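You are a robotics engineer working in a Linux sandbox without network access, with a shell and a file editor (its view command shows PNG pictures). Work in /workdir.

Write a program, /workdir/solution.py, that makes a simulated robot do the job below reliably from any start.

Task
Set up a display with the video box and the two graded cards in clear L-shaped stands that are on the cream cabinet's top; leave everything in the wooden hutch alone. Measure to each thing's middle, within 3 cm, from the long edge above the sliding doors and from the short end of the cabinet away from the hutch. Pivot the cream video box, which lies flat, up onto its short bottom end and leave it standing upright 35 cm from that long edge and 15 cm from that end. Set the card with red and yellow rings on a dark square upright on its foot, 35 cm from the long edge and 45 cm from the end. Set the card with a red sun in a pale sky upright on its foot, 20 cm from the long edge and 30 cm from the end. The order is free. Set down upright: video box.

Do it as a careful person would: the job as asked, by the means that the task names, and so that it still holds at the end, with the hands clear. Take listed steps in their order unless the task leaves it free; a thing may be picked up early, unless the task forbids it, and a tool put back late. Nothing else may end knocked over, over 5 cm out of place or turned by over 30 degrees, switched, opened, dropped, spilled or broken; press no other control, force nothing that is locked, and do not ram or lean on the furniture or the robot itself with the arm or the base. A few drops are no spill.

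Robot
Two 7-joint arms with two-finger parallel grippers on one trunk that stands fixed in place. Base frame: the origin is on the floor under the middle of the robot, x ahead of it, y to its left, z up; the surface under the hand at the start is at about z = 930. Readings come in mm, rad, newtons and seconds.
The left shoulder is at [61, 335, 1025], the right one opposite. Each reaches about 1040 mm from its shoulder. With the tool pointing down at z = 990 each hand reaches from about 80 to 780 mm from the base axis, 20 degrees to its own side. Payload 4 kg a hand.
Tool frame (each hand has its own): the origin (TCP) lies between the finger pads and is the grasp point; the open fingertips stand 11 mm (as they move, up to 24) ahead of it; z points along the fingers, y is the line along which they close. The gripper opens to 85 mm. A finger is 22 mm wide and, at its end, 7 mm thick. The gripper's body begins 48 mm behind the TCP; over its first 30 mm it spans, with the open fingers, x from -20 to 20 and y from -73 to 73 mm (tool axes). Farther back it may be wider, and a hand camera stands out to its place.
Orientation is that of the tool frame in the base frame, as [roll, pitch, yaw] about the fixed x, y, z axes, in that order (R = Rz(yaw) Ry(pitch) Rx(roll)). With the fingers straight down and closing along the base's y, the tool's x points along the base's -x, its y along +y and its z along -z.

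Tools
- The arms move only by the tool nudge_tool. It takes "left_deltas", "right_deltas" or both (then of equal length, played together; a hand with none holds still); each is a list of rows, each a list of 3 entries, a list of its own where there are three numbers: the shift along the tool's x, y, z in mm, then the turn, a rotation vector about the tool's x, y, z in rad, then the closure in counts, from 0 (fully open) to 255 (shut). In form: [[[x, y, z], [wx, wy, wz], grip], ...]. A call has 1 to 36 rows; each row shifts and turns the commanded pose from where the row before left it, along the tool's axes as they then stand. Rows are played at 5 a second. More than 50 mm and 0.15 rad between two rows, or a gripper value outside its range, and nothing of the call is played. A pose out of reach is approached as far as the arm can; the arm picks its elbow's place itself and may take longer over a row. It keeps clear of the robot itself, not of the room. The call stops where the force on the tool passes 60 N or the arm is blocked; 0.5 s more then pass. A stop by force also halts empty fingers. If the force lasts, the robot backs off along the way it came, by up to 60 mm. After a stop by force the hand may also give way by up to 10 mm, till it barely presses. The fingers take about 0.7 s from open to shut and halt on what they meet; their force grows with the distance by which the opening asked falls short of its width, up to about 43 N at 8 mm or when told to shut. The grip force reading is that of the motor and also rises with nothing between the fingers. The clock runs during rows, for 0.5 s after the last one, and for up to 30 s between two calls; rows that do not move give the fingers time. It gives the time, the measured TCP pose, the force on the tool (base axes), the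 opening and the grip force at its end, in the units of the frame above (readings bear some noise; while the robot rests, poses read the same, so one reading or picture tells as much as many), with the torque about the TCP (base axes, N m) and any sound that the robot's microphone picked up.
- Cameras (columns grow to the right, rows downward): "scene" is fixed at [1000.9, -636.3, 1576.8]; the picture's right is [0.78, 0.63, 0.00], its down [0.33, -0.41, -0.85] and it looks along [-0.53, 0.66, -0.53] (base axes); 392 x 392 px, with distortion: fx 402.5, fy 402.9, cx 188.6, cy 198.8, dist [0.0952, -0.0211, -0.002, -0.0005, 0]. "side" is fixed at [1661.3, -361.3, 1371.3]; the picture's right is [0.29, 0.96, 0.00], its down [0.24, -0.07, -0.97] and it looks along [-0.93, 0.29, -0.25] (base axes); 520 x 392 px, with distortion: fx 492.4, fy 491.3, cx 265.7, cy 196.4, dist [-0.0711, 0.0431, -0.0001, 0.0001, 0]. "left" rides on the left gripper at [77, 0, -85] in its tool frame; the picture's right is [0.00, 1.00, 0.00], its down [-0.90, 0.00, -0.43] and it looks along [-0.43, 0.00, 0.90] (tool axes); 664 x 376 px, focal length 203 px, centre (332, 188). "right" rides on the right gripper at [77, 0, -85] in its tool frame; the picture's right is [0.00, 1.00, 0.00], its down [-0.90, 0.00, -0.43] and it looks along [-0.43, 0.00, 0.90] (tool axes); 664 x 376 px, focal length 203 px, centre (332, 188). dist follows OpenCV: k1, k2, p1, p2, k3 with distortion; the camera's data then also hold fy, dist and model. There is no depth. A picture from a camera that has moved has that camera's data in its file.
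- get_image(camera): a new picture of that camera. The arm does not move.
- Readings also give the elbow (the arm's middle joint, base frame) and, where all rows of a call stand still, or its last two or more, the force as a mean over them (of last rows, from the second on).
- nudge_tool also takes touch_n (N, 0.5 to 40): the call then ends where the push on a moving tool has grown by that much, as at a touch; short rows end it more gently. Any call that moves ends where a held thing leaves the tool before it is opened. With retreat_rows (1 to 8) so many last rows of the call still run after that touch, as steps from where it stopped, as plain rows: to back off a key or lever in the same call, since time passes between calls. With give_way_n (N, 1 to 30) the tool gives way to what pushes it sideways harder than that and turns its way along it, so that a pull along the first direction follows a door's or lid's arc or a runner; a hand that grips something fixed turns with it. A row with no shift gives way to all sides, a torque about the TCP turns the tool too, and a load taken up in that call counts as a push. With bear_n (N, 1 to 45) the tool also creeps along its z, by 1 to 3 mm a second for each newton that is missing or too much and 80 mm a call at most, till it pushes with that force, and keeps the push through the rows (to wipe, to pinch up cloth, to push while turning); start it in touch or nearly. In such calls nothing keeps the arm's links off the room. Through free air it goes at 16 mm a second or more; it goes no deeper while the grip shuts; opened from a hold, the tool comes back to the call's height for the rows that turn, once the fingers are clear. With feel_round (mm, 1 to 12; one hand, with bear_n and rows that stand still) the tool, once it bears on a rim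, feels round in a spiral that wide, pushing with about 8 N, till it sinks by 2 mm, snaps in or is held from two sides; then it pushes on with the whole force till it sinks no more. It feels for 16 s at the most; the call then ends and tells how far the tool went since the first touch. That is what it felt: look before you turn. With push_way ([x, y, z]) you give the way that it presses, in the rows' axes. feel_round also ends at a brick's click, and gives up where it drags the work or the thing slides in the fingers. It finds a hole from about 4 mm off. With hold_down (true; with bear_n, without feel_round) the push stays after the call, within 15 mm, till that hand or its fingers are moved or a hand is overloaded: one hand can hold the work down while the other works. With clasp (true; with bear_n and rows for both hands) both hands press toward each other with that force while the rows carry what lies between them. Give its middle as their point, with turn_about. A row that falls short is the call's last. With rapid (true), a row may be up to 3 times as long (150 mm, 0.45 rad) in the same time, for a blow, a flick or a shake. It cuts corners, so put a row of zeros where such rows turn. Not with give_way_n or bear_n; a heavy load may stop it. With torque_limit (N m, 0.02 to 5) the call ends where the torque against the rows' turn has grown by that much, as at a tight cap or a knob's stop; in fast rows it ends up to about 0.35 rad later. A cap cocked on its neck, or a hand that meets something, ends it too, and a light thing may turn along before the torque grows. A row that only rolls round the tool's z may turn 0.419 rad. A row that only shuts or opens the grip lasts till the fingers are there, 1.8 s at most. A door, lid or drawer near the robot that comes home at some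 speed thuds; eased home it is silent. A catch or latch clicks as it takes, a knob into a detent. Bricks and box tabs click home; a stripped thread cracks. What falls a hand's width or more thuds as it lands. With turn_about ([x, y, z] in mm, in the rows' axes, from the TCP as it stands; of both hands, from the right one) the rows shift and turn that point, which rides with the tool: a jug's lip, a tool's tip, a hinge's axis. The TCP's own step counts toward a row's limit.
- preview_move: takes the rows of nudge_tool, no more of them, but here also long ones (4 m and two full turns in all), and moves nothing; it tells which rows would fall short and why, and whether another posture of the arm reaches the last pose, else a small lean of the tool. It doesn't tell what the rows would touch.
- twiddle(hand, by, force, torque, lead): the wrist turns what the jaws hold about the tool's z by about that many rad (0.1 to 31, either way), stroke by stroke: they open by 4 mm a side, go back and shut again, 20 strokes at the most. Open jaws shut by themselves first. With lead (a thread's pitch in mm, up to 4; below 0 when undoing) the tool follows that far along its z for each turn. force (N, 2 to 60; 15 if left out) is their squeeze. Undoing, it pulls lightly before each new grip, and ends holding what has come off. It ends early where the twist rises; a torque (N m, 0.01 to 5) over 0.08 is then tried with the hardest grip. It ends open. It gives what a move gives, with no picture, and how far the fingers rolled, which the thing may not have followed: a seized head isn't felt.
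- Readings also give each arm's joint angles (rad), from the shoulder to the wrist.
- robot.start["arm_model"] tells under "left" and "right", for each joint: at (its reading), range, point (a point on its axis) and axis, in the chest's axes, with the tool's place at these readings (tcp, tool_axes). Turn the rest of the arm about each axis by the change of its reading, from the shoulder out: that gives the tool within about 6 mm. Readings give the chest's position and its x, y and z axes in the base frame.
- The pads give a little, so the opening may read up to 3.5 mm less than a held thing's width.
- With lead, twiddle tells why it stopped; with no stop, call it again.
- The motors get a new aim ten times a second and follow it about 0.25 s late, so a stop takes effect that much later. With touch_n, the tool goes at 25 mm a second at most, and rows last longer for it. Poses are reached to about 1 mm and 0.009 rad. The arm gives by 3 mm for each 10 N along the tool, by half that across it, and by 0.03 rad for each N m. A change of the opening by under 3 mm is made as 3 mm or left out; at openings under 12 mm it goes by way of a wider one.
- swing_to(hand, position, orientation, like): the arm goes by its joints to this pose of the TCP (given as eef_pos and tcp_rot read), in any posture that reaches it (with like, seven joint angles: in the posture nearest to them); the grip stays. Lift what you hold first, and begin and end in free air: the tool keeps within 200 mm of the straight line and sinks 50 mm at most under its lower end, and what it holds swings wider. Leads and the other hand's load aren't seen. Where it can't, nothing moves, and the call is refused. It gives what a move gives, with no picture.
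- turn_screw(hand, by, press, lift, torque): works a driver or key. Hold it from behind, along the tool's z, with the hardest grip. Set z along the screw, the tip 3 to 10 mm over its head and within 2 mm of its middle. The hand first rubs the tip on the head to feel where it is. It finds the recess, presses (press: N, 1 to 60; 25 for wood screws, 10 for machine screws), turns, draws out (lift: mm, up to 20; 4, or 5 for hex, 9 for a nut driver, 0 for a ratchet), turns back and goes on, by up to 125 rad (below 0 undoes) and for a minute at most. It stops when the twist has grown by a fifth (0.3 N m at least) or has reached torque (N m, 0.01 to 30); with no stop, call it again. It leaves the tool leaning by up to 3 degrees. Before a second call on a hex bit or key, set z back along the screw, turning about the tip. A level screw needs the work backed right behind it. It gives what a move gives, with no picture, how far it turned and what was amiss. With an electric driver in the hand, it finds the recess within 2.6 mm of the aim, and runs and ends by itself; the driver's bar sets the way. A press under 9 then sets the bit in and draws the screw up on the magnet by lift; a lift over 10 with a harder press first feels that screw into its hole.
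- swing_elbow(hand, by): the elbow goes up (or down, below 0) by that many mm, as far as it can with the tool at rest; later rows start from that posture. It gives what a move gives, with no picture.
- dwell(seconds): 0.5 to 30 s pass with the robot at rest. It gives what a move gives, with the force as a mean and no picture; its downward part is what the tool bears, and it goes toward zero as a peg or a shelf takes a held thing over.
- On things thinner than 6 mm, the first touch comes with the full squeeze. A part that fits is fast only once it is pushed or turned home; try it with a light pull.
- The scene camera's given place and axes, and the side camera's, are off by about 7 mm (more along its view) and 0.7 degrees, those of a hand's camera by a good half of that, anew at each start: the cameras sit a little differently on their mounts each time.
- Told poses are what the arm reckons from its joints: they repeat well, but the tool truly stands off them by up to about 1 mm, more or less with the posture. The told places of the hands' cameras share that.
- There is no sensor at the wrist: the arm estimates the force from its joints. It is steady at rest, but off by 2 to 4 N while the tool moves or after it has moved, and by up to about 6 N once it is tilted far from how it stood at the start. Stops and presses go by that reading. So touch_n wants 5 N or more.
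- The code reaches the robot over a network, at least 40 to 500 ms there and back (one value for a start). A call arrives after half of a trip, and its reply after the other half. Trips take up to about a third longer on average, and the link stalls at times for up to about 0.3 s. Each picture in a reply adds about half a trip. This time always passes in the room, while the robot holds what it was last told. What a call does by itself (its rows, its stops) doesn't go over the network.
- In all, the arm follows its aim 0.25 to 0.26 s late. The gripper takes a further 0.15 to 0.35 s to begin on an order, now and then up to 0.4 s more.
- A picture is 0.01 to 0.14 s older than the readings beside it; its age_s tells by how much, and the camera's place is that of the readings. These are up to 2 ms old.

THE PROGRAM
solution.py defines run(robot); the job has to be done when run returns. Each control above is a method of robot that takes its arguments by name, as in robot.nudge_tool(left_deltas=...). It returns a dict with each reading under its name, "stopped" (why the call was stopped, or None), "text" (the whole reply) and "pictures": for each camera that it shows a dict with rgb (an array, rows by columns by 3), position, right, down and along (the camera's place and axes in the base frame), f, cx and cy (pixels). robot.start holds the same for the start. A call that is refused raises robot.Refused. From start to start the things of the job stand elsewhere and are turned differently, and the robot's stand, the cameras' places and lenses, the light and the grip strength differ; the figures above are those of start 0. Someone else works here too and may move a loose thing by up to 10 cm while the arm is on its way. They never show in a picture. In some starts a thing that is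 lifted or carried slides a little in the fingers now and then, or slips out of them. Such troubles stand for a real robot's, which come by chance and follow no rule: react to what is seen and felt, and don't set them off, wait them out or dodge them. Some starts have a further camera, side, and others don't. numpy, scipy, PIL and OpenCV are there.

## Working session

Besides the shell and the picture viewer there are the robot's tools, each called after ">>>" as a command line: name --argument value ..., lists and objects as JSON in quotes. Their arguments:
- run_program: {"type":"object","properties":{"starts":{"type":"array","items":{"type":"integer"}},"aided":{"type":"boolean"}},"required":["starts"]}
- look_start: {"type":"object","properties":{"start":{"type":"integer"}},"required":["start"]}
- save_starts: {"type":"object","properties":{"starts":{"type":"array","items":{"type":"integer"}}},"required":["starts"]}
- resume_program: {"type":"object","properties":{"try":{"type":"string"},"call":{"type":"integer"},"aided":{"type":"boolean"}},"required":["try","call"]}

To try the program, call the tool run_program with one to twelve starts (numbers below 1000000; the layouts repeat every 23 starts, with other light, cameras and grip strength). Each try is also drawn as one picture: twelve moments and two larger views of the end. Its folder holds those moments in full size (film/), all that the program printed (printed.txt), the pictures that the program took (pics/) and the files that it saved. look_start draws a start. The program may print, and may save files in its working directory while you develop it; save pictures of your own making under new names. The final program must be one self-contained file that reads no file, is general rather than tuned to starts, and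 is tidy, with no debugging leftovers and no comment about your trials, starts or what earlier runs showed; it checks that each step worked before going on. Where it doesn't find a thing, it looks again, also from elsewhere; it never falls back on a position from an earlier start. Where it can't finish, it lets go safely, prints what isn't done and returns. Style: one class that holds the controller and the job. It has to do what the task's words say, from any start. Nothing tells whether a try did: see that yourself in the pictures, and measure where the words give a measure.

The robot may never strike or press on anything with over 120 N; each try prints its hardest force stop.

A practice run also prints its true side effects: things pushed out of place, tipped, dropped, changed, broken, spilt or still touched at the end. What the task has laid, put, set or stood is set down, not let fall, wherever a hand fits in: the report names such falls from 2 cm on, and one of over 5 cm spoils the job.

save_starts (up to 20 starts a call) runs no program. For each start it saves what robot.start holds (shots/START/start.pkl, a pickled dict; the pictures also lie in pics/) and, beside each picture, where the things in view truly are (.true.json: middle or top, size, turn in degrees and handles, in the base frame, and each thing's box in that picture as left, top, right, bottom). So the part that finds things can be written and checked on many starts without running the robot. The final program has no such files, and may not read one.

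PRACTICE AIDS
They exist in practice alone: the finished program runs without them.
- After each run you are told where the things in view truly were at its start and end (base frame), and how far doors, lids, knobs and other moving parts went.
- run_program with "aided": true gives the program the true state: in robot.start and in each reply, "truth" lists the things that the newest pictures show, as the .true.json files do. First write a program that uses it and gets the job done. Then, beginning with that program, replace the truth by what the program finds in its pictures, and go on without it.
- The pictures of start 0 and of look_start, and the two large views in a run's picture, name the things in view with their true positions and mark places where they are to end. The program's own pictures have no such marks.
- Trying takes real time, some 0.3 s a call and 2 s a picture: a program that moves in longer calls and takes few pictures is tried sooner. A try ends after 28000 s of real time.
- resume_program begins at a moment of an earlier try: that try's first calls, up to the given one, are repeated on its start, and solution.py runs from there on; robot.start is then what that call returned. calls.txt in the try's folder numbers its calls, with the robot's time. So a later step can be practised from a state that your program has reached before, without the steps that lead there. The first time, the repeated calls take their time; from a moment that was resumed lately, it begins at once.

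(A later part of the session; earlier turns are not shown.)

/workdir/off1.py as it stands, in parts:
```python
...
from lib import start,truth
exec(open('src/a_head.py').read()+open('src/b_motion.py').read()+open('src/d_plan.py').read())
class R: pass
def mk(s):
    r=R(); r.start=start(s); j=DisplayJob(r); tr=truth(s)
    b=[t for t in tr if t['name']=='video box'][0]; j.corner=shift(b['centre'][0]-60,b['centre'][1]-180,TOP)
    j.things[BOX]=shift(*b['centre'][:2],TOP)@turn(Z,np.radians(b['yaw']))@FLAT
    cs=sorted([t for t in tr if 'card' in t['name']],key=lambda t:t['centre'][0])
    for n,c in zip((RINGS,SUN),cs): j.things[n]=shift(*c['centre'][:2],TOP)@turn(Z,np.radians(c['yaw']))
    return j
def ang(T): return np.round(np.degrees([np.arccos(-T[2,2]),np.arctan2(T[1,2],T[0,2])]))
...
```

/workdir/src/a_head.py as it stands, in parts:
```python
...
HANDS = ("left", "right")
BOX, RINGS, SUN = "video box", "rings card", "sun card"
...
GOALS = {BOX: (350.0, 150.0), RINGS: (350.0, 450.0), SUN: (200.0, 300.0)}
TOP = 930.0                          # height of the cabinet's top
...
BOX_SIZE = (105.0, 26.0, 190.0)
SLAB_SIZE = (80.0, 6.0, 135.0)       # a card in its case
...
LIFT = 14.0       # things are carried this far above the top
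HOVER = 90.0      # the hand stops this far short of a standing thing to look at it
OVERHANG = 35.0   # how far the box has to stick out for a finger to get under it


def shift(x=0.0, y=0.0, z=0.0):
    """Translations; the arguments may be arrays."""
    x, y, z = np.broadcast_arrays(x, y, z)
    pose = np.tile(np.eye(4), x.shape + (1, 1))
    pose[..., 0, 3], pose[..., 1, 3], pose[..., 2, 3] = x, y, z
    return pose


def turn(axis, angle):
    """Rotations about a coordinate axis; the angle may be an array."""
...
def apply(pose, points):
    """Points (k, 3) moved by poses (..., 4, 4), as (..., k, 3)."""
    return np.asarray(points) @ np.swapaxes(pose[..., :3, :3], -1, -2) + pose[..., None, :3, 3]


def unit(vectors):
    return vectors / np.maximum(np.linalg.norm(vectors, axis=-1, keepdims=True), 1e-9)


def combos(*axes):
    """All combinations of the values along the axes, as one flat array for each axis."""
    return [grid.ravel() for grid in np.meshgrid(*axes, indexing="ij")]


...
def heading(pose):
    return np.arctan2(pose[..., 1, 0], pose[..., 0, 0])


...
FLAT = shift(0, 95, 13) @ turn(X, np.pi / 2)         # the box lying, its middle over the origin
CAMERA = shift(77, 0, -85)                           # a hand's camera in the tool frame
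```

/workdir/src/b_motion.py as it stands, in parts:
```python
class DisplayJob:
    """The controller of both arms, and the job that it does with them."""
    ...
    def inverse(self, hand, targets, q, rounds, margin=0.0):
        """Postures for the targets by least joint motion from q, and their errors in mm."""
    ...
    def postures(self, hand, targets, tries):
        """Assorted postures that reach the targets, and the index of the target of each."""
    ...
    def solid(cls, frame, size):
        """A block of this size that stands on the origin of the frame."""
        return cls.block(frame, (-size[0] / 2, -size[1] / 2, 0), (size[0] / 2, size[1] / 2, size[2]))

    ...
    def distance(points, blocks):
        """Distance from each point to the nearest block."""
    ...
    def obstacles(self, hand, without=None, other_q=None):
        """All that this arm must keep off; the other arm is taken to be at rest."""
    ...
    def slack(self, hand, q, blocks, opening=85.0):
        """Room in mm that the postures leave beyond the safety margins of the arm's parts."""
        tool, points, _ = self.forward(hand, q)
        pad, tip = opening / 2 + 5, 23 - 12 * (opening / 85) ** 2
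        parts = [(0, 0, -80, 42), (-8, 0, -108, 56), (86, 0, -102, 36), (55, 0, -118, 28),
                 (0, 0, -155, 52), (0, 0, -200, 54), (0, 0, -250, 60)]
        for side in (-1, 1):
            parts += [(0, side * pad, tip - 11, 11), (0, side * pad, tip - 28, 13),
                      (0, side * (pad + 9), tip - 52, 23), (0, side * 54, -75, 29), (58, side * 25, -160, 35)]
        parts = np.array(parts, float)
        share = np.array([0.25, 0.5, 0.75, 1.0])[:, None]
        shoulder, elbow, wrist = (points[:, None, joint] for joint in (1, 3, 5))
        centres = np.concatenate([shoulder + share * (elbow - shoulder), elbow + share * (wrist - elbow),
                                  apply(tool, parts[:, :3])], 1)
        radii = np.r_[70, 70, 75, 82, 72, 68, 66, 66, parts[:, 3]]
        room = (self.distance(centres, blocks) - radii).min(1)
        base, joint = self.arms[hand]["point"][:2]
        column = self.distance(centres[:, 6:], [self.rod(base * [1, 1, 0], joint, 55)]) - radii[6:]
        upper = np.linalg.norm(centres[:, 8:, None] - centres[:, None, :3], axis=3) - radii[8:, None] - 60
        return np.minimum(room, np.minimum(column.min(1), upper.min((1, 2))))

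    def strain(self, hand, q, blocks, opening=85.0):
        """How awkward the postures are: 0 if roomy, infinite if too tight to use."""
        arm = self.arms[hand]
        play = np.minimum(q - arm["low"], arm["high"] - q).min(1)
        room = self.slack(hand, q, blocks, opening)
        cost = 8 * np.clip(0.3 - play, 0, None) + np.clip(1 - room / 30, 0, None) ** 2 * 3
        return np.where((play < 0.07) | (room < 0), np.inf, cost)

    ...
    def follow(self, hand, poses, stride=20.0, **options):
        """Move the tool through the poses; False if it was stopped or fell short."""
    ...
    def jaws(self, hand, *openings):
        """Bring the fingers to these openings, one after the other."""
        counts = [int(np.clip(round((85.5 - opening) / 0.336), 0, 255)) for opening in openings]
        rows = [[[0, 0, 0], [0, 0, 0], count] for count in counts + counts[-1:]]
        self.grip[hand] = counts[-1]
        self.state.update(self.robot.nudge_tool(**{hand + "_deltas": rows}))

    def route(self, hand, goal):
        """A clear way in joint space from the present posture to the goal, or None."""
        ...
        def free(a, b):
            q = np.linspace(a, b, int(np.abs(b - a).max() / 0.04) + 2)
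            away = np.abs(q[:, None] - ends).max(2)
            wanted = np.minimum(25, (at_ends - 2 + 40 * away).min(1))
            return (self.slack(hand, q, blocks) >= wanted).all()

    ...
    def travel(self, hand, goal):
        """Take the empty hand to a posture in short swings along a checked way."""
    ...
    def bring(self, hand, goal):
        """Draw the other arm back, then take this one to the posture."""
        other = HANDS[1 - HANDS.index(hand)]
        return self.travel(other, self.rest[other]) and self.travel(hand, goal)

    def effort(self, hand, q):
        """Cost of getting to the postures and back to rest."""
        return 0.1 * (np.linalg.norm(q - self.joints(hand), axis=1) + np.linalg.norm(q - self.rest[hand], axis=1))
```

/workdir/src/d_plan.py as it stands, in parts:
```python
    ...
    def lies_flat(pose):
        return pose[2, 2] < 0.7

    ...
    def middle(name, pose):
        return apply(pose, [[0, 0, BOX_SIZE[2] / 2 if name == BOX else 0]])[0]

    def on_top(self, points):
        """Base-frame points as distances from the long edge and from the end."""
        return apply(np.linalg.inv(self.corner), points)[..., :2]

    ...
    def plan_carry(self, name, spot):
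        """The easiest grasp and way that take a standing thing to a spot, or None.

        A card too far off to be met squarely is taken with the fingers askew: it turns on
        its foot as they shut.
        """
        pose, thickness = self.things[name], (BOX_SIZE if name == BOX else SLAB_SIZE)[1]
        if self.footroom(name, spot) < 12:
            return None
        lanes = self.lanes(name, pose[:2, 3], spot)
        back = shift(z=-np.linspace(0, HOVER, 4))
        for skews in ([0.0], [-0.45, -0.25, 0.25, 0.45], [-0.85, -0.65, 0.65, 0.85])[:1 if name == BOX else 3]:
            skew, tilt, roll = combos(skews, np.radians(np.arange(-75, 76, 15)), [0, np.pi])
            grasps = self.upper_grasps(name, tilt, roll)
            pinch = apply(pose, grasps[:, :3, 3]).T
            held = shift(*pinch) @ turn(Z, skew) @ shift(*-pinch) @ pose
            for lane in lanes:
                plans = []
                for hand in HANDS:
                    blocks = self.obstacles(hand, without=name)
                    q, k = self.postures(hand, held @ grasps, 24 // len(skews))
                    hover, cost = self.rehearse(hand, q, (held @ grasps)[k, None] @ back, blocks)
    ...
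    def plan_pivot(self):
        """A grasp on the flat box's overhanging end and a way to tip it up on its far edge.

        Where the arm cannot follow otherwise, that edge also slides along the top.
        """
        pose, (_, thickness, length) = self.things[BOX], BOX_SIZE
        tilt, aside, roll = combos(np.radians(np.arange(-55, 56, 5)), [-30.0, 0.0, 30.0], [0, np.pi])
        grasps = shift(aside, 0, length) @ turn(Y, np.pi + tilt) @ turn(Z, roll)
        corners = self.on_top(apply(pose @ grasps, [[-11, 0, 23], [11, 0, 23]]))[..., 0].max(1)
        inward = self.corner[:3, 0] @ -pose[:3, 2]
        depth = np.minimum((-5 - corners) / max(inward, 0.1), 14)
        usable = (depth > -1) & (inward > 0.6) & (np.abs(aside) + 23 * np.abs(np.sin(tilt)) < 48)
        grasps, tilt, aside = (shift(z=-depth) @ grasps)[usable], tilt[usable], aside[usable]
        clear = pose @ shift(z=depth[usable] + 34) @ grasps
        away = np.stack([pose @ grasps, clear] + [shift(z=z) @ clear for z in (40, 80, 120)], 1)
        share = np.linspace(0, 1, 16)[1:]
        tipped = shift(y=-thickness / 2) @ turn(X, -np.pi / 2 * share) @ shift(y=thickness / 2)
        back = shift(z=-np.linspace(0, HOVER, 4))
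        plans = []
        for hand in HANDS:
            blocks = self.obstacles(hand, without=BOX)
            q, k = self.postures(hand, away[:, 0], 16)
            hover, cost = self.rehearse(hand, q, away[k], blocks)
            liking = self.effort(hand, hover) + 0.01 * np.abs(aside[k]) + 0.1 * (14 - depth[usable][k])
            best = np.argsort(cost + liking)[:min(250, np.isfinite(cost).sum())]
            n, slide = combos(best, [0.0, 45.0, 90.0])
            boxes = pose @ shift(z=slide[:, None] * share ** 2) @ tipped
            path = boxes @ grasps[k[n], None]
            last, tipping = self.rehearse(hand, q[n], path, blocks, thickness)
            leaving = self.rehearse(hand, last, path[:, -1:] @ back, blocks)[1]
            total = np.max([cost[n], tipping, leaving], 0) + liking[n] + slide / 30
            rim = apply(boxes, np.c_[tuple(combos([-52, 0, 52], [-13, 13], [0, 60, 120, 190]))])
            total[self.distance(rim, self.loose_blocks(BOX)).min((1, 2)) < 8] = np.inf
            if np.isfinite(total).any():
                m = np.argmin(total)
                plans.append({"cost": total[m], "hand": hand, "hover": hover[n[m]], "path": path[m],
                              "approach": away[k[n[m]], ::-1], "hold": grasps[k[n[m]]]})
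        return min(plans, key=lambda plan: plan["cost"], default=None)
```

```bash
cd /workdir; cat > off2.py <<'E'
from off1 import *
for s in (0,3,1,5,9,6):
    j=mk(s); pose=j.things[BOX]; print(s,j.corner[:2,3])
    del j.things[RINGS]
    for hand in HANDS:
        blocks=j.obstacles(hand,without=BOX)
        o1=o2=o3=''
        for a in range(-70,81,10):
            aside,roll=combos([-30.,0,30],[0,np.pi]); t=np.radians(a)
            g=pose@shift(aside,0,190-6)@turn(Y,np.pi+t)@turn(Z,roll)
            q,k=j.postures(hand,g,60)
            if len(q)==0: o1+='     -'; o2+='     -';o3+='     -'; continue
            c=j.strain(hand,q,blocks[:8]+blocks[9:])+np.where(j.slack(hand,q,blocks)<0,np.inf,0); m=np.argmin(c); arm=j.arms[hand]
            pl=np.minimum(q[m]-arm['low'],arm['high']-q[m])
            o1+='%6.1f'%c[m]; o2+='%6d'%j.slack(hand,q[m:m+1],blocks[:8])[0]; o3+=' %d:%.1f'%(np.argmin(pl)+1,pl.min())
        print(hand[0],o1); print(' ',o2); print(' ',o3)
print(' ',''.join('%6d'%ang(pose@turn(Y,np.pi+np.radians(a)))[1] for a in range(-70,81,10)))
E
python3 off2.py
```

```text
0 [ 300. -350.]
l      -   inf   0.8   1.6   inf   1.5   0.7   0.3   0.5   inf   inf   inf     -     -     -     -
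       -    97    46    20   -62    11    20    20    17   -22   -52   -95     -     -     -     -
       - 6:0.1 4:0.2 4:0.1 4:0.3 6:0.3 6:0.3 7:0.4 2:0.7 6:0.2 6:0.1 6:0.1     -     -     -     -
r    0.0   0.0   0.0   0.3   inf   inf     -     -     -     -     -     -     -     -     -     -
      54    63    30    20   -69   -38     -     -     -     -     -     -     -     -     -     -
   6:0.4 6:0.4 6:0.3 6:0.3 2:0.1 6:0.1     -     -     -     -     -     -     -     -     -     -
3 [ 300. -300.]
l      -     -     -   1.8   inf   inf   2.8   1.3   0.2   0.8   inf   inf   inf     -     -     -
       -     -     -    15   -30   -47     5    25    21    14   -15   -68  -105     -     -     -
       -     -     - 6:0.2 4:0.1 2:0.2 6:0.2 6:0.2 2:0.7 1:0.7 7:0.1 6:0.1 6:0.1     -     -     -
r    0.3   0.3   0.1   0.3   inf   inf   inf     -     -     -     -     -     -     -     -     -
      37    54    44    31   -64   -60   -49     -     -     -     -     -     -     -     -     -
   6:0.3 6:0.3 6:0.3 6:0.3 4:0.5 5:0.1 4:0.3     -     -     -     -     -     -     -     -     -
1 [ 350. -300.]
l      -     -     -   1.1   0.2   1.4   0.0   0.0   0.4   1.1   inf   inf   inf     -     -     -
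       -     -     -    61    22     9    31    29    27    21   -56   -68   -57     -     -     -
       -     -     - 4:0.2 4:0.3 6:0.4 6:0.3 6:0.3 6:0.3 6:0.2 6:0.5 6:0.1 7:0.1     -     -     -
r    0.0   0.0   0.0   0.0   0.0   2.3   2.7     -     -     -     -     -     -     -     -     -
      53    38    35    36    39     9     9     -     -     -     -     -     -     -     -     -
   6:0.3 6:0.3 6:0.3 6:0.3 6:0.3 4:0.2 6:0.1     -     -     -     -     -     -     -     -     -
5 [ 350. -350.]
l    0.9   0.9   0.6   0.0   0.0   0.0   0.0   0.2   0.4   inf   inf   inf     -     -     -     -
     147   135    94    53    30    39    42    38    26   -27   -80   -95     -     -     -     -
   4:0.2 4:0.2 4:0.2 4:0.3 6:0.4 6:0.3 6:0.3 6:0.3 6:0.2 6:0.1 7:0.1 7:0.1     -     -     -     -
r    0.0   0.0   0.0   0.0   0.2   1.7     -     -     -     -     -     -     -     -     -   inf
      49    45    38    34    22    19     -     -     -     -     -     -     -     -     -    75
   6:0.3 6:0.3 6:0.4 6:0.4 4:0.4 4:0.1     -     -     -     -     -     -     -     -     - 4:0.1
9 [ 400. -300.]
l    1.0   1.4   1.4   0.9   0.0   0.0   0.0   0.0   0.0   0.4   inf   inf   inf     -     -     -
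     142   131   121   108    72    45    40    39    32    19   -20   -33   -33     -     -     -
   4:0.2 4:0.1 6:0.1 4:0.2 4:0.3 4:0.4 6:0.3 6:0.4 6:0.4 6:0.3 6:0.3 6:0.1 7:0.1     -     -     -
r    0.0   0.0   0.0   0.0   0.0   0.0   0.8     -     -     -     -     -     -     -     -   inf
      31    37    47    48    79    50    40     -     -     -     -     -     -     -     -   125
   6:0.3 6:0.4 6:0.4 6:0.4 6:0.4 4:0.4 4:0.2     -     -     -     -     -     -     -     - 4:0.1
6 [ 400. -250.]
l      -     -     -     -   1.2   0.0   0.0   0.0   0.0   0.0   0.1   2.9   2.4   2.3     -     -
       -     -     -     -    81    49    36    36    33    39    25     0     6    13     -     -
       -     -     -     - 4:0.2 4:0.3 6:0.4 6:0.3 6:0.4 6:0.3 6:0.3 6:0.3 6:0.2 6:0.1     -     -
r    0.0   0.0   0.0   0.0   0.0   0.0   0.0   0.9     -     -     -     -     -     -     -   inf
      41    37    38    44    71    63    35    36     -     -     -     -     -     -     -   116
   6:0.3 6:0.3 6:0.3 6:0.4 6:0.3 6:0.4 4:0.4 4:0.2     -     -     -     -     -     -     - 4:0.1
     -70   -60   -50   -40   -30   -20   -10     0    10    20    30    40    50    60    70    80
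```

```bash
cd /workdir; python3 - <<'E'
s=open('src/d_plan.py').read()
s=s.replace("""            best = np.argsort(cost + liking)[:min(250, np.isfinite(cost).sum())]
            n, slide = combos(best, [0.0, 45.0, 90.0])
            boxes = pose @ shift(z=slide[:, None] * share ** 2) @ tipped
""","""            best = np.argsort(cost + liking)[:min(150, np.isfinite(cost).sum())]
            n, slide, swivel = combos(best, [0.0, 60.0], np.radians([-60, -30, 0, 20, 40, 60, 80]))
            boxes = pose @ shift(z=slide[:, None] * share ** 2) @ turn(Y, swivel[:, None] * share ** 2) @ tipped
""").replace("+ liking[n] + slide / 30","+ liking[n] + slide / 50 + 0.5 * np.abs(swivel)").replace("np.arange(-55, 56, 5)","np.arange(-60, 61, 10)")
open('src/d_plan.py','w').write(s)
E
cat > off3.py <<'E'
from off1 import *
for s in (0,3,1,5,9,6):
  for dy in (0,-80,80):
    j=mk(s); j.things[BOX]=shift(0,dy,0)@j.things[BOX]; t=time.time(); p=j.plan_pivot()
    print(s,j.corner[:2,3],dy,end=' ')
    if p is None: print('no pivot'); continue
    up=p['path'][-1]@np.linalg.inv(p['hold'])
    print(p['hand'],round(p['cost'],2),ang(p['approach'][-1]),p['hold'][:3,3].round(),(up[:2,3]-j.corner[:2,3]).round(),np.degrees(heading(up)).round(),p['hover'].round(1),round(time.time()-t,1),'way',len(j.route(p['hand'],p['hover']) or []))
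E
python3 off3.py
```

```text
0 [ 300. -350.] 0 left 5.17 [ 90. -50.] [ 30.   0. 183.] [168. 180.] -90.0 [ 1.3  0.7 -0.5  2.3 -0.8 -1.7  1.9] 0.6 way 4
0 [ 300. -350.] -80 left 2.69 [ 90. -60.] [  0.   0. 181.] [167. 104.] -70.0 [ 1.2  0.7 -0.4  2.3 -0.5 -1.5  1.9] 0.6 way 5
0 [ 300. -350.] 80 no pivot
3 [ 300. -300.] 0 no pivot
3 [ 300. -300.] -80 right 3.72 [ 90. -60.] [  0.   0. 181.] [165. 108.] -50.0 [ 1.5  0.7 -0.   2.  -2.5 -1.9 -1.3] 0.7 way 4
3 [ 300. -300.] 80 no pivot
1 [ 350. -300.] 0 right 3.67 [ 90. -40.] [ 30.   0. 185.] [165. 188.] -50.0 [ 1.5  0.7 -0.1  2.1  0.9  1.9 -1.3] 0.7 way 3
1 [ 350. -300.] -80 left 2.98 [ 90. -50.] [ 30.   0. 183.] [168. 100.] -90.0 [ 1.3  0.6 -0.2  2.3  2.5  1.4 -1.3] 1.3 way 4
1 [ 350. -300.] 80 right 6.07 [ 90. -30.] [ 30.   0. 185.] [162. 271.] -30.0 [ 1.6  0.7 -0.1  2.   1.   1.9 -1.2] 0.4 way 3
5 [ 350. -350.] 0 right 3.5 [ 90. -50.] [ 30.   0. 183.] [165. 188.] -50.0 [ 1.5  0.7  0.   2.1 -2.3 -1.8 -1.3] 1.3 way 5
5 [ 350. -350.] -80 left 2.34 [ 90. -60.] [  0.   0. 181.] [167. 104.] -70.0 [ 1.1  0.7 -0.4  2.3 -0.3 -1.4  1.9] 1.7 way 4
5 [ 350. -350.] 80 right 4.04 [ 90. -40.] [ 30.   0. 185.] [165. 268.] -50.0 [ 1.5  0.7 -0.2  2.   0.9  1.9 -1.3] 0.9 way 4
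9 [ 400. -300.] 0 right 3.05 [ 90. -60.] [  0.   0. 181.] [165. 188.] -50.0 [ 1.6  0.8  0.4  1.7 -2.4 -1.8 -0.9] 1.9 way 4
9 [ 400. -300.] -80 left 2.58 [ 90. -40.] [  0.   0. 185.] [168. 100.] -90.0 [1.6 0.6 0.2 2.2 2.4 1.3 1.7] 1.9 way 5
9 [ 400. -300.] 80 right 3.58 [ 90. -30.] [ 30.   0. 185.] [162. 271.] -30.0 [ 1.5  0.7 -0.1  2.   1.1  1.8 -1.2] 1.0 way 3
6 [ 400. -250.] 0 right 3.23 [ 90. -30.] [  0.   0. 185.] [162. 191.] -30.0 [ 1.5  0.7 -0.1  2.   1.1  1.8 -1.2] 2.1 way 2
6 [ 400. -250.] -80 right 2.97 [ 90. -60.] [  0.   0. 181.] [165. 108.] -50.0 [ 1.5  0.8  0.3  1.8 -2.3 -1.8 -1. ] 1.9 way 4
6 [ 400. -250.] 80 left 3.59 [90. 30.] [-30.   0. 185.] [162. 249.] -150.0 [ 1.6  0.7  0.   1.9  1.1  1.8 -1.1] 1.0 way 4
```

```bash
cd /workdir; cat > off4.py <<'E'
from off1 import *
np.set_printoptions(linewidth=200,suppress=True)
j=mk(3); pose=j.things[BOX]; hand='right'; blocks=j.obstacles(hand,without=BOX)
def trace(q,path,op):
    for T in path:
        q,e=j.inverse(hand,T[None],q,3); arm=j.arms[hand]; pl=np.minimum(q-arm['low'],arm['high']-q)[0]
        sl=[j.slack(hand,q,[b],op)[0] for b in blocks]
        print('   ',T[:3,3].round(),q[0].round(2),e.round(1),'play j%d %.2f'%(pl.argmin()+1,pl.min()),'slack b%d %.0f'%(np.argmin(sl),min(sl)))
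for a in (-50,):
    g=shift(30,0,190-7)@turn(Y,np.pi+np.radians(-a))@turn(Z,np.array([0,np.pi]))
    print(ang(pose@g[0]))
    q,k=j.postures(hand,pose@g,100); c=j.strain(hand,q,blocks); m=np.argmin(c); print(np.sort(c)[:20])
    clear=pose@shift(z=41)@g[k[m]]
    trace(q[m:m+1],[pose@g[k[m]],clear]+[shift(z=z)@clear for z in (40,80,120)],85)
    share=np.linspace(0,1,16)[1:]
    tipped=shift(y=-13)@turn(X,-np.pi/2*share)@shift(y=13)
    print(); trace(q[m:m+1],pose@turn(Y,np.radians(60)*share**2)@tipped@g[k[m]],26)
E
python3 off4.py
```

```text
[90. 50.]Traceback (most recent call last):
  File "/workdir/off4.py", line 12, in <module>
    q,k=j.postures(hand,pose@g,100); c=j.strain(hand,q,blocks); m=np.argmin(c); print(np.sort(c)[:20])
                                                                  ~~~~~~~~~^^^
    return _wrapfunc(a, 'argmin', axis=axis, out=out, **kwds)
    return bound(*args, **kwds)
ValueError: attempt to get argmin of an empty sequence
```

```bash
cd /workdir; sed -i 's/np.radians(-a))/np.radians(a))/' off4.py; python3 off4.py
```

```text
[ 90. -50.]
[0.56333333 1.18462289 1.28354957 1.41435946 1.46070323 1.50840632 1.56516753 1.82449315 1.8548033  1.86397358 1.88831842 1.89806878 1.91284273 1.91497558 1.91899957 1.92195358 1.92311602 1.92328878
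 1.92333292 1.92333333]
    [ 272. -150.  943.] [ 1.58  1.    0.05  1.94 -2.41 -1.69 -1.4 ] [0.] play j6 0.35 slack b8 17
    [ 231. -150.  943.] [ 1.65  1.    0.02  1.94 -2.5  -1.72 -1.44] [0.] play j6 0.32 slack b1 -7
    [ 231. -150.  983.] [ 1.65  0.9   0.02  1.96 -2.49 -1.79 -1.39] [0.] play j6 0.25 slack b1 -7
    [ 231. -150. 1023.] [ 1.65  0.81  0.02  1.96 -2.48 -1.86 -1.33] [0.] play j6 0.18 slack b1 -2
    [ 231. -150. 1063.] [ 1.65  0.71  0.02  1.96 -2.45 -1.94 -1.27] [0.] play j6 0.10 slack b1 6

    [ 275. -151.  962.] [ 1.54  0.9   0.02  1.97 -2.4  -1.7  -1.29] [0.] play j6 0.34 slack b8 13
    [ 279. -153.  981.] [ 1.51  0.8  -0.02  1.99 -2.38 -1.7  -1.18] [0.] play j6 0.34 slack b8 25
    [ 286. -157.  999.] [ 1.46  0.7  -0.05  2.01 -2.36 -1.7  -1.05] [0.] play j6 0.34 slack b8 40
    [ 296. -162. 1016.] [ 1.42  0.61 -0.08  2.03 -2.34 -1.7  -0.9 ] [0.] play j6 0.35 slack b2 54
    [ 308. -167. 1033.] [ 1.36  0.51 -0.11  2.04 -2.31 -1.68 -0.74] [0.] play j6 0.36 slack b2 47
    [ 322. -173. 1048.] [ 1.3   0.42 -0.13  2.04 -2.28 -1.66 -0.57] [0.] play j6 0.38 slack b2 49
    [ 338. -178. 1062.] [ 1.23  0.35 -0.15  2.03 -2.25 -1.63 -0.37] [0.] play j6 0.41 slack b2 61
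    [ 356. -182. 1075.] [ 1.16  0.28 -0.15  2.01 -2.23 -1.59 -0.16] [0.] play j6 0.45 slack b2 75
    [ 376. -184. 1086.] [ 1.09  0.23 -0.15  1.99 -2.21 -1.54  0.06] [0.] play j6 0.50 slack b2 88
    [ 397. -183. 1095.] [ 1.03  0.2  -0.14  1.95 -2.2  -1.49  0.28] [0.] play j6 0.55 slack b2 95
    [ 418. -179. 1102.] [ 0.97  0.18 -0.13  1.9  -2.19 -1.44  0.5 ] [0.] play j6 0.61 slack b2 101
    [ 439. -171. 1108.] [ 0.92  0.19 -0.12  1.85 -2.19 -1.39  0.72] [0.] play j6 0.65 slack b2 107
    [ 458. -159. 1112.] [ 0.89  0.2  -0.12  1.8  -2.19 -1.35  0.92] [0.] play j6 0.69 slack b2 108
    [ 475. -143. 1113.] [ 0.86  0.23 -0.13  1.75 -2.19 -1.32  1.11] [0.] play j6 0.72 slack b2 109
    [ 487. -124. 1113.] [ 0.85  0.25 -0.15  1.71 -2.18 -1.29  1.28] [0.] play j6 0.75 slack b2 109
```

```bash
cd /workdir; python3 - <<'E'
s=open('src/d_plan.py').read()
a=s.index("        clear = pose @ shift(z=depth"); b=s.index("        back = shift(z=-np.linspace(0, HOVER, 4))\n        plans = []\n        for hand in HANDS:\n            blocks = self.obstacles(hand, without=BOX)")
s=s[:a]+"""        share = np.linspace(0, 1, 16)
        tipped = shift(y=-thickness / 2) @ turn(X, -np.pi / 2 * share) @ shift(y=thickness / 2)
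        clear = shift(z=depth[usable] + 24) @ grasps
        away = np.concatenate([pose @ grasps[:, None], pose @ tipped[:8] @ clear[:, None]], 1)
"""+s[b:]
open('src/d_plan.py','w').write(s)
E
python3 off3.py
```

```text
0 [ 300. -350.] 0 right 3.78 [ 90. -50.] [ 30.   0. 183.] [165. 188.] -50.0 [ 1.1  0.4 -0.3  1.9 -2.4 -1.8 -0.5] 1.0 way 4
0 [ 300. -350.] -80 left 2.6 [ 90. -50.] [  0.   0. 183.] [168. 100.] -90.0 [ 0.9  0.4 -0.5  2.  -0.9 -0.5  1.9] 0.6 way 5
0 [ 300. -350.] 80 right 3.97 [ 90. -40.] [ 30.   0. 185.] [165. 268.] -50.0 [ 1.1  0.4 -0.4  1.8  0.8  1.8 -0.4] 0.9 way 3
3 [ 300. -300.] 0 right 4.26 [ 90. -40.] [  0.   0. 185.] [165. 188.] -50.0 [ 1.1  0.4 -0.5  1.8 -2.3 -1.9 -0.5] 0.9 way 4
3 [ 300. -300.] -80 right 3.35 [ 90. -60.] [  0.   0. 181.] [165. 108.] -50.0 [ 1.2  0.5 -0.   1.9 -2.4 -1.9 -0.4] 0.9 way 3
3 [ 300. -300.] 80 right 4.71 [ 90. -40.] [  0.   0. 185.] [162. 271.] -30.0 [ 1.2  0.6 -0.4  1.5  0.8  1.9 -0.4] 1.0 way 3
1 [ 350. -300.] 0 right 3.17 [ 90. -40.] [  0.   0. 185.] [165. 188.] -50.0 [ 1.1  0.4 -0.3  1.7  0.9  1.8 -0.3] 1.5 way 3
1 [ 350. -300.] -80 left 3.22 [ 90. -40.] [  0.   0. 185.] [167. 104.] -70.0 [ 1.1  0.3 -0.2  2.   1.8  0.4 -1. ] 1.7 way 7
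1 [ 350. -300.] 80 right 3.76 [ 90. -30.] [ 30.   0. 185.] [162. 271.] -30.0 [ 1.1  0.4 -0.3  1.7  0.9  1.7 -0.3] 1.8 way 3
5 [ 350. -350.] 0 right 3.18 [ 90. -40.] [  0.   0. 185.] [165. 188.] -50.0 [ 1.   0.3 -0.3  1.9  0.9  1.7 -0.3] 2.4 way 4
5 [ 350. -350.] -80 left 2.56 [ 90. -50.] [  0.   0. 183.] [168. 100.] -90.0 [ 0.8  0.4 -0.5  1.9 -0.8 -0.4  1.8] 1.2 way 3
5 [ 350. -350.] 80 right 3.49 [ 90. -40.] [ 30.   0. 185.] [165. 268.] -50.0 [ 1.1  0.4 -0.3  1.7  0.9  1.8 -0.3] 1.5 way 4
9 [ 400. -300.] 0 right 3.3 [ 90. -30.] [  0.   0. 185.] [165. 188.] -50.0 [ 1.1  0.3 -0.1  1.8  0.9  1.5 -0.2] 2.7 way 2
9 [ 400. -300.] -80 left 2.79 [ 90. -40.] [  0.   0. 185.] [168. 100.] -90.0 [1.3 0.3 0.3 1.9 2.1 0.1 1.9] 2.4 way 3
9 [ 400. -300.] 80 right 3.77 [ 90. -30.] [ 30.   0. 185.] [162. 271.] -30.0 [ 1.1  0.4 -0.2  1.7  0.9  1.6 -0.2] 2.5 way 3
6 [ 400. -250.] 0 right 3.43 [ 90. -50.] [  0.   0. 183.] [165. 188.] -50.0 [ 1.2  0.7  0.   1.4 -2.3 -1.8 -0.1] 2.8 way 3
6 [ 400. -250.] -80 left 3.15 [ 90. -40.] [ 30.   0. 185.] [168. 100.] -90.0 [ 0.8  0.3 -0.3  2.  -1.2 -0.3  2.1] 2.7 way 3
6 [ 400. -250.] 80 right 3.61 [ 90. -40.] [ 30.   0. 185.] [162. 271.] -30.0 [ 1.2  0.6 -0.   1.3  0.9  1.8 -0.1] 3.4 way 3
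```

```bash
cd /workdir; python3 - <<'E'
s=open('src/b_motion.py').read()
old=s[s.index("        pad, tip = opening / 2 + 5"):s.index("        base, joint = self.arms[hand]")]
new='''        pad, tip = opening / 2 + 5, 23 - 12 * (opening / 85) ** 2
        # Balls round the hand: x, y, z, radius with margin, and how much a free mm counts there.
        parts = [(0, 0, -80, 42, 2), (-8, 0, -108, 56, 2), (86, 0, -102, 36, 1), (55, 0, -118, 28, 1),
                 (0, 0, -155, 52, 1), (0, 0, -200, 54, 1), (0, 0, -250, 60, 1)]
        for side in (-1, 1):
            parts += [(0, side * pad, tip - 11, 11, 4), (0, side * pad, tip - 28, 13, 3),
                      (0, side * (pad + 9), tip - 52, 23, 2), (0, side * 54, -75, 29, 2),
                      (58, side * 25, -160, 35, 1)]
        parts = np.array(parts, float)
        share = np.array([0.25, 0.5, 0.75, 1.0])[:, None]
        shoulder, elbow, wrist = (points[:, None, joint] for joint in (1, 3, 5))
        centres = np.concatenate([shoulder + share * (elbow - shoulder), elbow + share * (wrist - elbow),
                                  apply(tool, parts[:, :3])], 1)
        radii = np.r_[70, 70, 75, 82, 72, 68, 66, 66, parts[:, 3]]
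        room = ((self.distance(centres, blocks) - radii) * np.r_[np.ones(8), parts[:, 4]]).min(1)
'''
s=s.replace(old,new).replace("wanted = np.minimum(25, (at_ends","wanted = np.minimum(35, (at_ends")
open('src/b_motion.py','w').write(s)
E
cat > src/c_truth.py <<'E'
    def snap(self, camera):
        import pickle
        reply = self.robot.get_image(camera=camera)
        self.log = getattr(self, "log", [])
        self.log.append(dict(cam=camera, pic=reply["pictures"][camera], truth=reply.get("truth"), tag=self.tag,
                             tool=self.tool(camera) if camera in HANDS else None,
                             width=self.width(camera) if camera in HANDS else None, things=dict(self.things)))
        pickle.dump(self.log, open("log.pkl", "wb"))
        self.from_truth(reply["truth"])

    def from_truth(self, truth):
        cards = sorted([t for t in truth if "card" in t["name"]], key=lambda t: t["centre"][0])
        for t in truth:
            T = shift(*t.get("centre", [0, 0])[:2], TOP) @ turn(Z, np.radians(t["yaw"]))
            if t["name"] == "video box":
                self.things[BOX] = T @ FLAT if t["tilt"] > 45 else T
            if t["name"] == "trinket box":
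                self.clutter = [self.solid(T, (50, 65, 62))]
            if t["name"] == "cream cabinet top":
                self.corner = shift(t["top"][0] - 275, t["top"][1] - 280, TOP)
            if "card" in t["name"]:
                if SUN in self.things:
                    n = min((RINGS, SUN), key=lambda n: np.linalg.norm(self.things[n][:2, 3] - T[:2, 3]))
                else:
                    n = RINGS if t is cards[0] else SUN
                self.things[n] = T

    def survey(self):
        if self.corner is None:
            self.from_truth(self.state["truth"])
        self.tag = "survey"
        for hand, place, target in VIEWS[:5]:
            if self.aim(hand, *apply(self.corner, [place, target])):
                self.snap(hand)
            else:
                print("no view", place)
        return True

    def confirm(self, name, hand):
        before = self.things[name]
        self.tag = "confirm " + name
        self.snap(hand)
        return np.linalg.norm(self.middle(name, before) - self.middle(name, self.things[name])) < 15

E
cat >> src/a_head.py <<'E'
E
python3 - <<'E'
s=open('/workdir/src/a_head.py').read()
s=s.replace("""OVERHANG = 35.0   # how far the box has to stick out for a finger to get under it
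""","""OVERHANG = 35.0   # how far the box has to stick out for a finger to get under it

# Hand, place of its camera and point looked at, measured from the cabinet's corner.
VIEWS = [("right", (-40, 130, 380), (170, 180, 0)), ("right", (250, 20, 340), (230, 380, 0)),
         ("right", (330, 220, 330), (470, 400, 0)), ("left", (-20, 470, 370), (220, 400, 0)),
         ("left", (260, 470, 350), (380, 300, 0))]
""")
open('/workdir/src/a_head.py','w').write(s)
s=open('/workdir/src/b_motion.py').read()
s+='''    def aim(self, hand, place, target):
        """Take a hand's camera near a place and point it at a target, the fingers out of the way."""
        places = place + self.random.normal(0, 1, (120, 3)) * np.linspace(5, 60, 120)[:, None]
        sight = target - places
        roll = self.random.choice([0, np.pi], len(places)) + self.random.normal(0, 0.5, len(places))
        tools = (shift(*places.T) @ turn(Z, np.arctan2(sight[:, 1], sight[:, 0]))
                 @ turn(Y, np.arccos(unit(sight)[:, 2])) @ turn(Z, roll) @ turn(Y, 0.1) @ np.linalg.inv(CAMERA))
        q, k = self.postures(hand, tools, 5)
        cost = (self.strain(hand, q, self.obstacles(hand)) + 2 * self.effort(hand, q)
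                + np.linalg.norm(places - place, axis=1)[k] / 50 + np.abs(np.sin(roll[k])))
        return any(self.bring(hand, q[n]) for n in np.argsort(cost)[:3] if np.isfinite(cost[n]))

'''
open('/workdir/src/b_motion.py','w').write(s)
E
cat > src/e_job.py <<'E'
    # ---------------------------------------------------------------- handling

    def note(self, hand, what):
        s = self.state
        print(f"[{s['clock']:.0f}] {what}: stop={s['stopped']} p={s[hand + '_eef_pos']} F={s[hand + '_contact_force']}"
              f" T={s[hand + '_torque']} w={self.width(hand)} g={s[hand + '_finger_force']} q={s[hand + '_joint angles']}",
              [l for l in s["text"].split("\n") if not l.startswith(("left_", "right_", "chest", "clock", "left j", "right j"))])

    def holds(self, hand, name):
        thickness = (BOX_SIZE if name == BOX else SLAB_SIZE)[1]
        return thickness - 4.5 < self.width(hand) < thickness + 5 and self.state[hand + "_finger_force"] > 8

    def let_go(self, hand):
        """Ease the grip so that the thing settles between the fingers, then open and back away."""
        self.jaws(hand, self.width(hand) + 7, self.width(hand) + 15, 85)
        return self.follow(hand, [self.tool(hand) @ shift(z=-HOVER)], 15)

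    def set_down(self, hand, pose):
        """Lower what the hand holds until the top bears it, or just past the planned pose."""
        self.follow(hand, [shift(z=-1.5) @ pose], 2.5, touch_n=8)
        self.note(hand, "down")

    def carry(self, name, plan):
        hand, seen = plan["hand"], self.things[name]
        if not self.bring(hand, plan["hover"]) or not self.confirm(name, hand):
            return False
        self.note(hand, "hover")
        grasp = self.things[name] @ np.linalg.inv(seen) @ plan["grasp"]
        self.follow(hand, [grasp @ shift(z=-HOVER), grasp @ shift(z=-45)], 15)
        self.follow(hand, [grasp], 6, touch_n=10)
        self.note(hand, "at grasp")
        self.confirm(name, hand)
        self.jaws(hand, *([45, 32, 20] if name == BOX else [45, 28, 18, 0]))
        self.note(hand, "shut")
        carried = self.holds(hand, name) and self.follow(hand, [shift(z=LIFT) @ grasp, *plan["path"][1:]], 10)
        self.note(hand, "carried")
        if carried:
            self.set_down(hand, shift(z=-LIFT) @ plan["path"][-1])
        self.things[name] = self.tool(hand) @ np.linalg.inv(plan["hold"])
        self.let_go(hand)
        self.confirm(name, hand)
        return carried

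    def pivot(self, plan):
        hand, seen = plan["hand"], self.things[BOX]
        if not self.bring(hand, plan["hover"]) or not self.confirm(BOX, hand):
            return False
        self.note(hand, "hover")
        moved = self.things[BOX] @ np.linalg.inv(seen)
        self.follow(hand, moved @ plan["approach"][:-3], 15)
        self.note(hand, "near")
        self.follow(hand, moved @ plan["approach"][-3:], 6, touch_n=12)
        self.note(hand, "at grasp")
        self.confirm(BOX, hand)
        self.jaws(hand, 45, 32, 20)
        self.note(hand, "shut")
        if not self.holds(hand, BOX):
            return False
        for k in range(1, 16, 3):
            self.follow(hand, moved @ plan["path"][k:k + 3], 12)
            self.note(hand, "pivot")
        self.set_down(hand, moved @ plan["path"][-1])
        self.let_go(hand)
        self.confirm(BOX, hand)
        self.snap(hand)
        return True

    def goal(self, name):
        return apply(self.corner, [[*GOALS[name], 0]])[0, :2]

    def placed(self, name):
        pose = self.things[name]
        return not self.lies_flat(pose) and np.linalg.norm(pose[:2, 3] - self.goal(name)) < 15

    def step(self):
        for name in (BOX, RINGS, SUN):
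            if self.placed(name):
                continue
            if self.lies_flat(self.things[name]):
                plan = self.plan_pivot()
                if plan:
                    print("pivot", plan["hand"], plan["cost"])
                    return self.pivot(plan)
            else:
                plan = self.plan_carry(name, self.goal(name))
                if plan:
                    print("carry", name, plan["hand"], plan["cost"])
                    return self.carry(name, plan)
        print("no plan")

    def work(self):
        self.survey()
        for _ in range(8):
            if all(self.placed(name) for name in GOALS) or self.step() is None:
                break
        self.survey()
        for hand in HANDS:
            self.travel(hand, self.rest[hand])
        print({name: self.on_top(self.things[name][None, :3, 3]).round().tolist() for name in GOALS})


def run(robot):
    DisplayJob(robot).work()
E
cat src/a_head.py src/b_motion.py src/c_truth.py src/d_plan.py src/e_job.py > solution.py; python3 -c "import solution"; python3 off3.py | head -6
```

```text
0 [ 300. -350.] 0 right 3.28 [ 90. -50.] [ 30.   0. 183.] [165. 188.] -50.0 [ 1.1  0.4 -0.3  1.9 -2.4 -1.8 -0.5] 0.8 way 4
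0 [ 300. -350.] -80 left 1.75 [ 90. -60.] [  0.   0. 181.] [167. 104.] -70.0 [ 0.6  0.4 -0.7  2.1 -0.4 -0.6  1.4] 0.6 way 4
0 [ 300. -350.] 80 right 3.97 [ 90. -40.] [ 30.   0. 185.] [165. 268.] -50.0 [ 1.1  0.4 -0.4  1.8  0.8  1.8 -0.4] 0.9 way 3
3 [ 300. -300.] 0 right 3.66 [ 90. -40.] [-30.   0. 185.] [162. 191.] -30.0 [ 1.1  0.5 -0.4  1.7  0.8  1.9 -0.4] 0.8 way 3
3 [ 300. -300.] -80 left 2.61 [ 90. -50.] [  0.   0. 183.] [168. 100.] -90.0 [ 0.9  0.2 -0.4  2.1 -0.7 -0.4  1.6] 0.7 way 4
3 [ 300. -300.] 80 right 4.2 [ 90. -40.] [ 30.   0. 185.] [162. 271.] -30.0 [ 1.1  0.5 -0.5  1.6  0.8  1.9 -0.5] 1.0 way 3
```

>>> run_program --starts '[0]' --aided true

```text
start 0: the program ran to its end; ended at 253 s after 125 calls; force stops 0; side effects: none; picture: runs/008_start0/film.png
truly, at the start (base frame, mm): video box middle [360.0, -170.0, 943.0], turned -90.0 degrees; cream cabinet top top [575.0, -70.0, 930.0], turned -90.0 degrees; graded trading card middle [339.0, 73.0, 999.0], turned 85.0 degrees; graded trading card middle [739.0, -44.0, 999.0], turned 163.0 degrees; paperback book middle [438.0, 423.0, 1064.0], turned 0.0 degrees; paperback book middle [443.0, 446.0, 1064.0], turned 0.0 degrees; paperback book middle [442.0, 469.0, 1064.0], turned 0.0 degrees; paperback book middle [436.0, 493.0, 1064.0], turned 0.0 degrees; paperback book middle [439.0, 518.0, 1064.0], turned 0.0 degrees; compact disc case middle [460.0, 500.0, 1280.0], turned -91.0 degrees; compact disc case middle [460.0, 500.0, 1291.0], turned -87.0 degrees; compact disc case middle [460.0, 500.0, 1301.0], turned -92.0 degrees; compact disc case middle [460.0, 500.0, 1311.0], turned -93.0 degrees; paperback book middle [437.0, 541.0, 1064.0], turned 0.0 degrees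; paperback book middle [440.0, 566.0, 1064.0], turned 0.0 degrees; trinket box middle [800.0, 313.0, 960.0], turned 0.0 degrees
truly, at the end (base frame, mm): video box middle [647.0, -203.0, 1025.0], turned -110.0 degrees; cream cabinet top top [575.0, -70.0, 930.0], turned -90.0 degrees; graded trading card middle [651.0, 100.0, 999.0], turned 85.0 degrees; graded trading card middle [501.0, -50.0, 999.0], turned 163.0 degrees; paperback book middle [438.0, 423.0, 1064.0], turned 0.0 degrees; paperback book middle [443.0, 446.0, 1064.0], turned 0.0 degrees; paperback book middle [442.0, 469.0, 1064.0], turned 0.0 degrees; paperback book middle [436.0, 493.0, 1064.0], turned 0.0 degrees; compact disc case middle [460.0, 500.0, 1280.0], turned -91.0 degrees; compact disc case middle [460.0, 500.0, 1291.0], turned -87.0 degrees; paperback book middle [439.0, 518.0, 1064.0], turned 0.0 degrees; compact disc case middle [460.0, 500.0, 1301.0], turned -92.0 degrees; compact disc case middle [460.0, 500.0, 1311.0], turned -93.0 degrees; paperback book middle [437.0, 541.0, 1064.0], turned 0.0 degrees; paperback book middle [440.0, 566.0, 1064.0], turned 0.0 degrees; paperback book middle [442.0, 589.0, 1064.0], turned 0.0 degrees
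T=[-0.43, -0.11, -0.15] w=25.6 g=25.3 q=[-0.017, 0.248, 0.023, 1.539, -0.538, 1.408, 1.717] []
[103] carried: stop=None p=[643.4, -217.2, 1114.0] F=[-2.0, 2.9, 0.8] T=[-0.23, -0.05, -0.05] w=25.2 g=24.2 q=[0.003, 0.541, 0.131, 1.045, -0.581, 1.443, 1.368] []
[104] down: stop=stopped in row 5 (right hand): the force on the tool changed by as much as was asked; the commanded pose now lies on the row's line, as far along as the tool got p=[642.4, -217.5, 1113.5] F=[-2.1, 3.6, -1.2] T=[-0.33, -0.56, -0.25] w=25.2 g=24.0 q=[-0.002, 0.536, 0.127, 1.054, -0.583, 1.436, 1.375] ["stopped in row 5 (right hand): the force on the tool changed by as much as was asked; the commanded pose now lies on the row's line, as far along as the tool got"]
carry rings card left 0.4658011985341274
[123] hover: stop=None p=[314.2, 74.8, 1132.9] F=[-1.1, 0.6, -0.4] T=[-0.25, -0.06, 0.05] w=85.3 g=0.1 q=[0.789, 0.021, -0.105, 1.574, 0.129, 1.429, 0.754] []
[127] at grasp: stop=None p=[329.3, 73.8, 1045.2] F=[0.0, 0.1, 1.5] T=[-0.07, 0.05, 0.01] w=85.3 g=0.0 q=[0.759, 0.08, -0.106, 1.794, 0.143, 1.148, 0.742] []
[130] shut: stop=None p=[329.3, 73.7, 1045.1] F=[0.1, 0.4, 1.2] T=[-0.12, 0.01, 0.02] w=6.1 g=40.8 q=[0.759, 0.08, -0.106, 1.796, 0.145, 1.147, 0.742] []
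[137] carried: stop=None p=[641.6, 101.2, 1058.1] F=[0.7, -0.6, -0.3] T=[-0.06, 0.19, -0.05] w=6.1 g=41.4 q=[0.421, 0.66, 0.054, 0.894, 0.014, 1.419, 1.278] []
[139] down: stop=None p=[640.6, 100.9, 1045.4] F=[0.8, -1.0, 3.3] T=[-0.01, -0.04, 0.01] w=6.1 g=41.1 q=[0.422, 0.654, 0.052, 0.944, 0.017, 1.37, 1.274] []
carry sun card right 0.5546106209111843
[163] hover: stop=None p=[679.1, -49.6, 1121.2] F=[0.8, 0.7, 0.5] T=[-0.44, 0.1, -0.26] w=84.2 g=0.1 q=[0.532, 0.559, -0.031, 1.002, 0.332, 1.122, 2.168] []
[167] at grasp: stop=None p=[725.7, -49.8, 1045.1] F=[-0.4, 2.8, 1.4] T=[-0.27, 0.1, -0.36] w=84.2 g=0.0 q=[0.49, 0.684, -0.033, 1.023, 0.342, 0.972, 2.159] []
[170] shut: stop=None p=[725.9, -49.9, 1045.0] F=[-0.3, 2.3, 0.7] T=[-0.21, -0.01, -0.36] w=6.1 g=41.6 q=[0.49, 0.684, -0.033, 1.023, 0.342, 0.972, 2.159] []
[177] carried: stop=None p=[488.0, -55.2, 1060.0] F=[-0.3, 1.2, -1.4] T=[-0.17, -0.14, -0.11] w=6.1 g=41.6 q=[0.789, 0.215, -0.012, 1.723, 0.517, 0.871, 1.728] []
[179] down: stop=None p=[487.4, -55.9, 1045.1] F=[-2.2, 2.0, 5.7] T=[-0.28, -0.09, -0.35] w=6.1 g=41.0 q=[0.791, 0.227, -0.01, 1.758, 0.539, 0.833, 1.695] []
{'video box': [[347.0, 147.0]], 'rings card': [[351.0, 450.0]], 'sun card': [[201.0, 300.0]]}
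```

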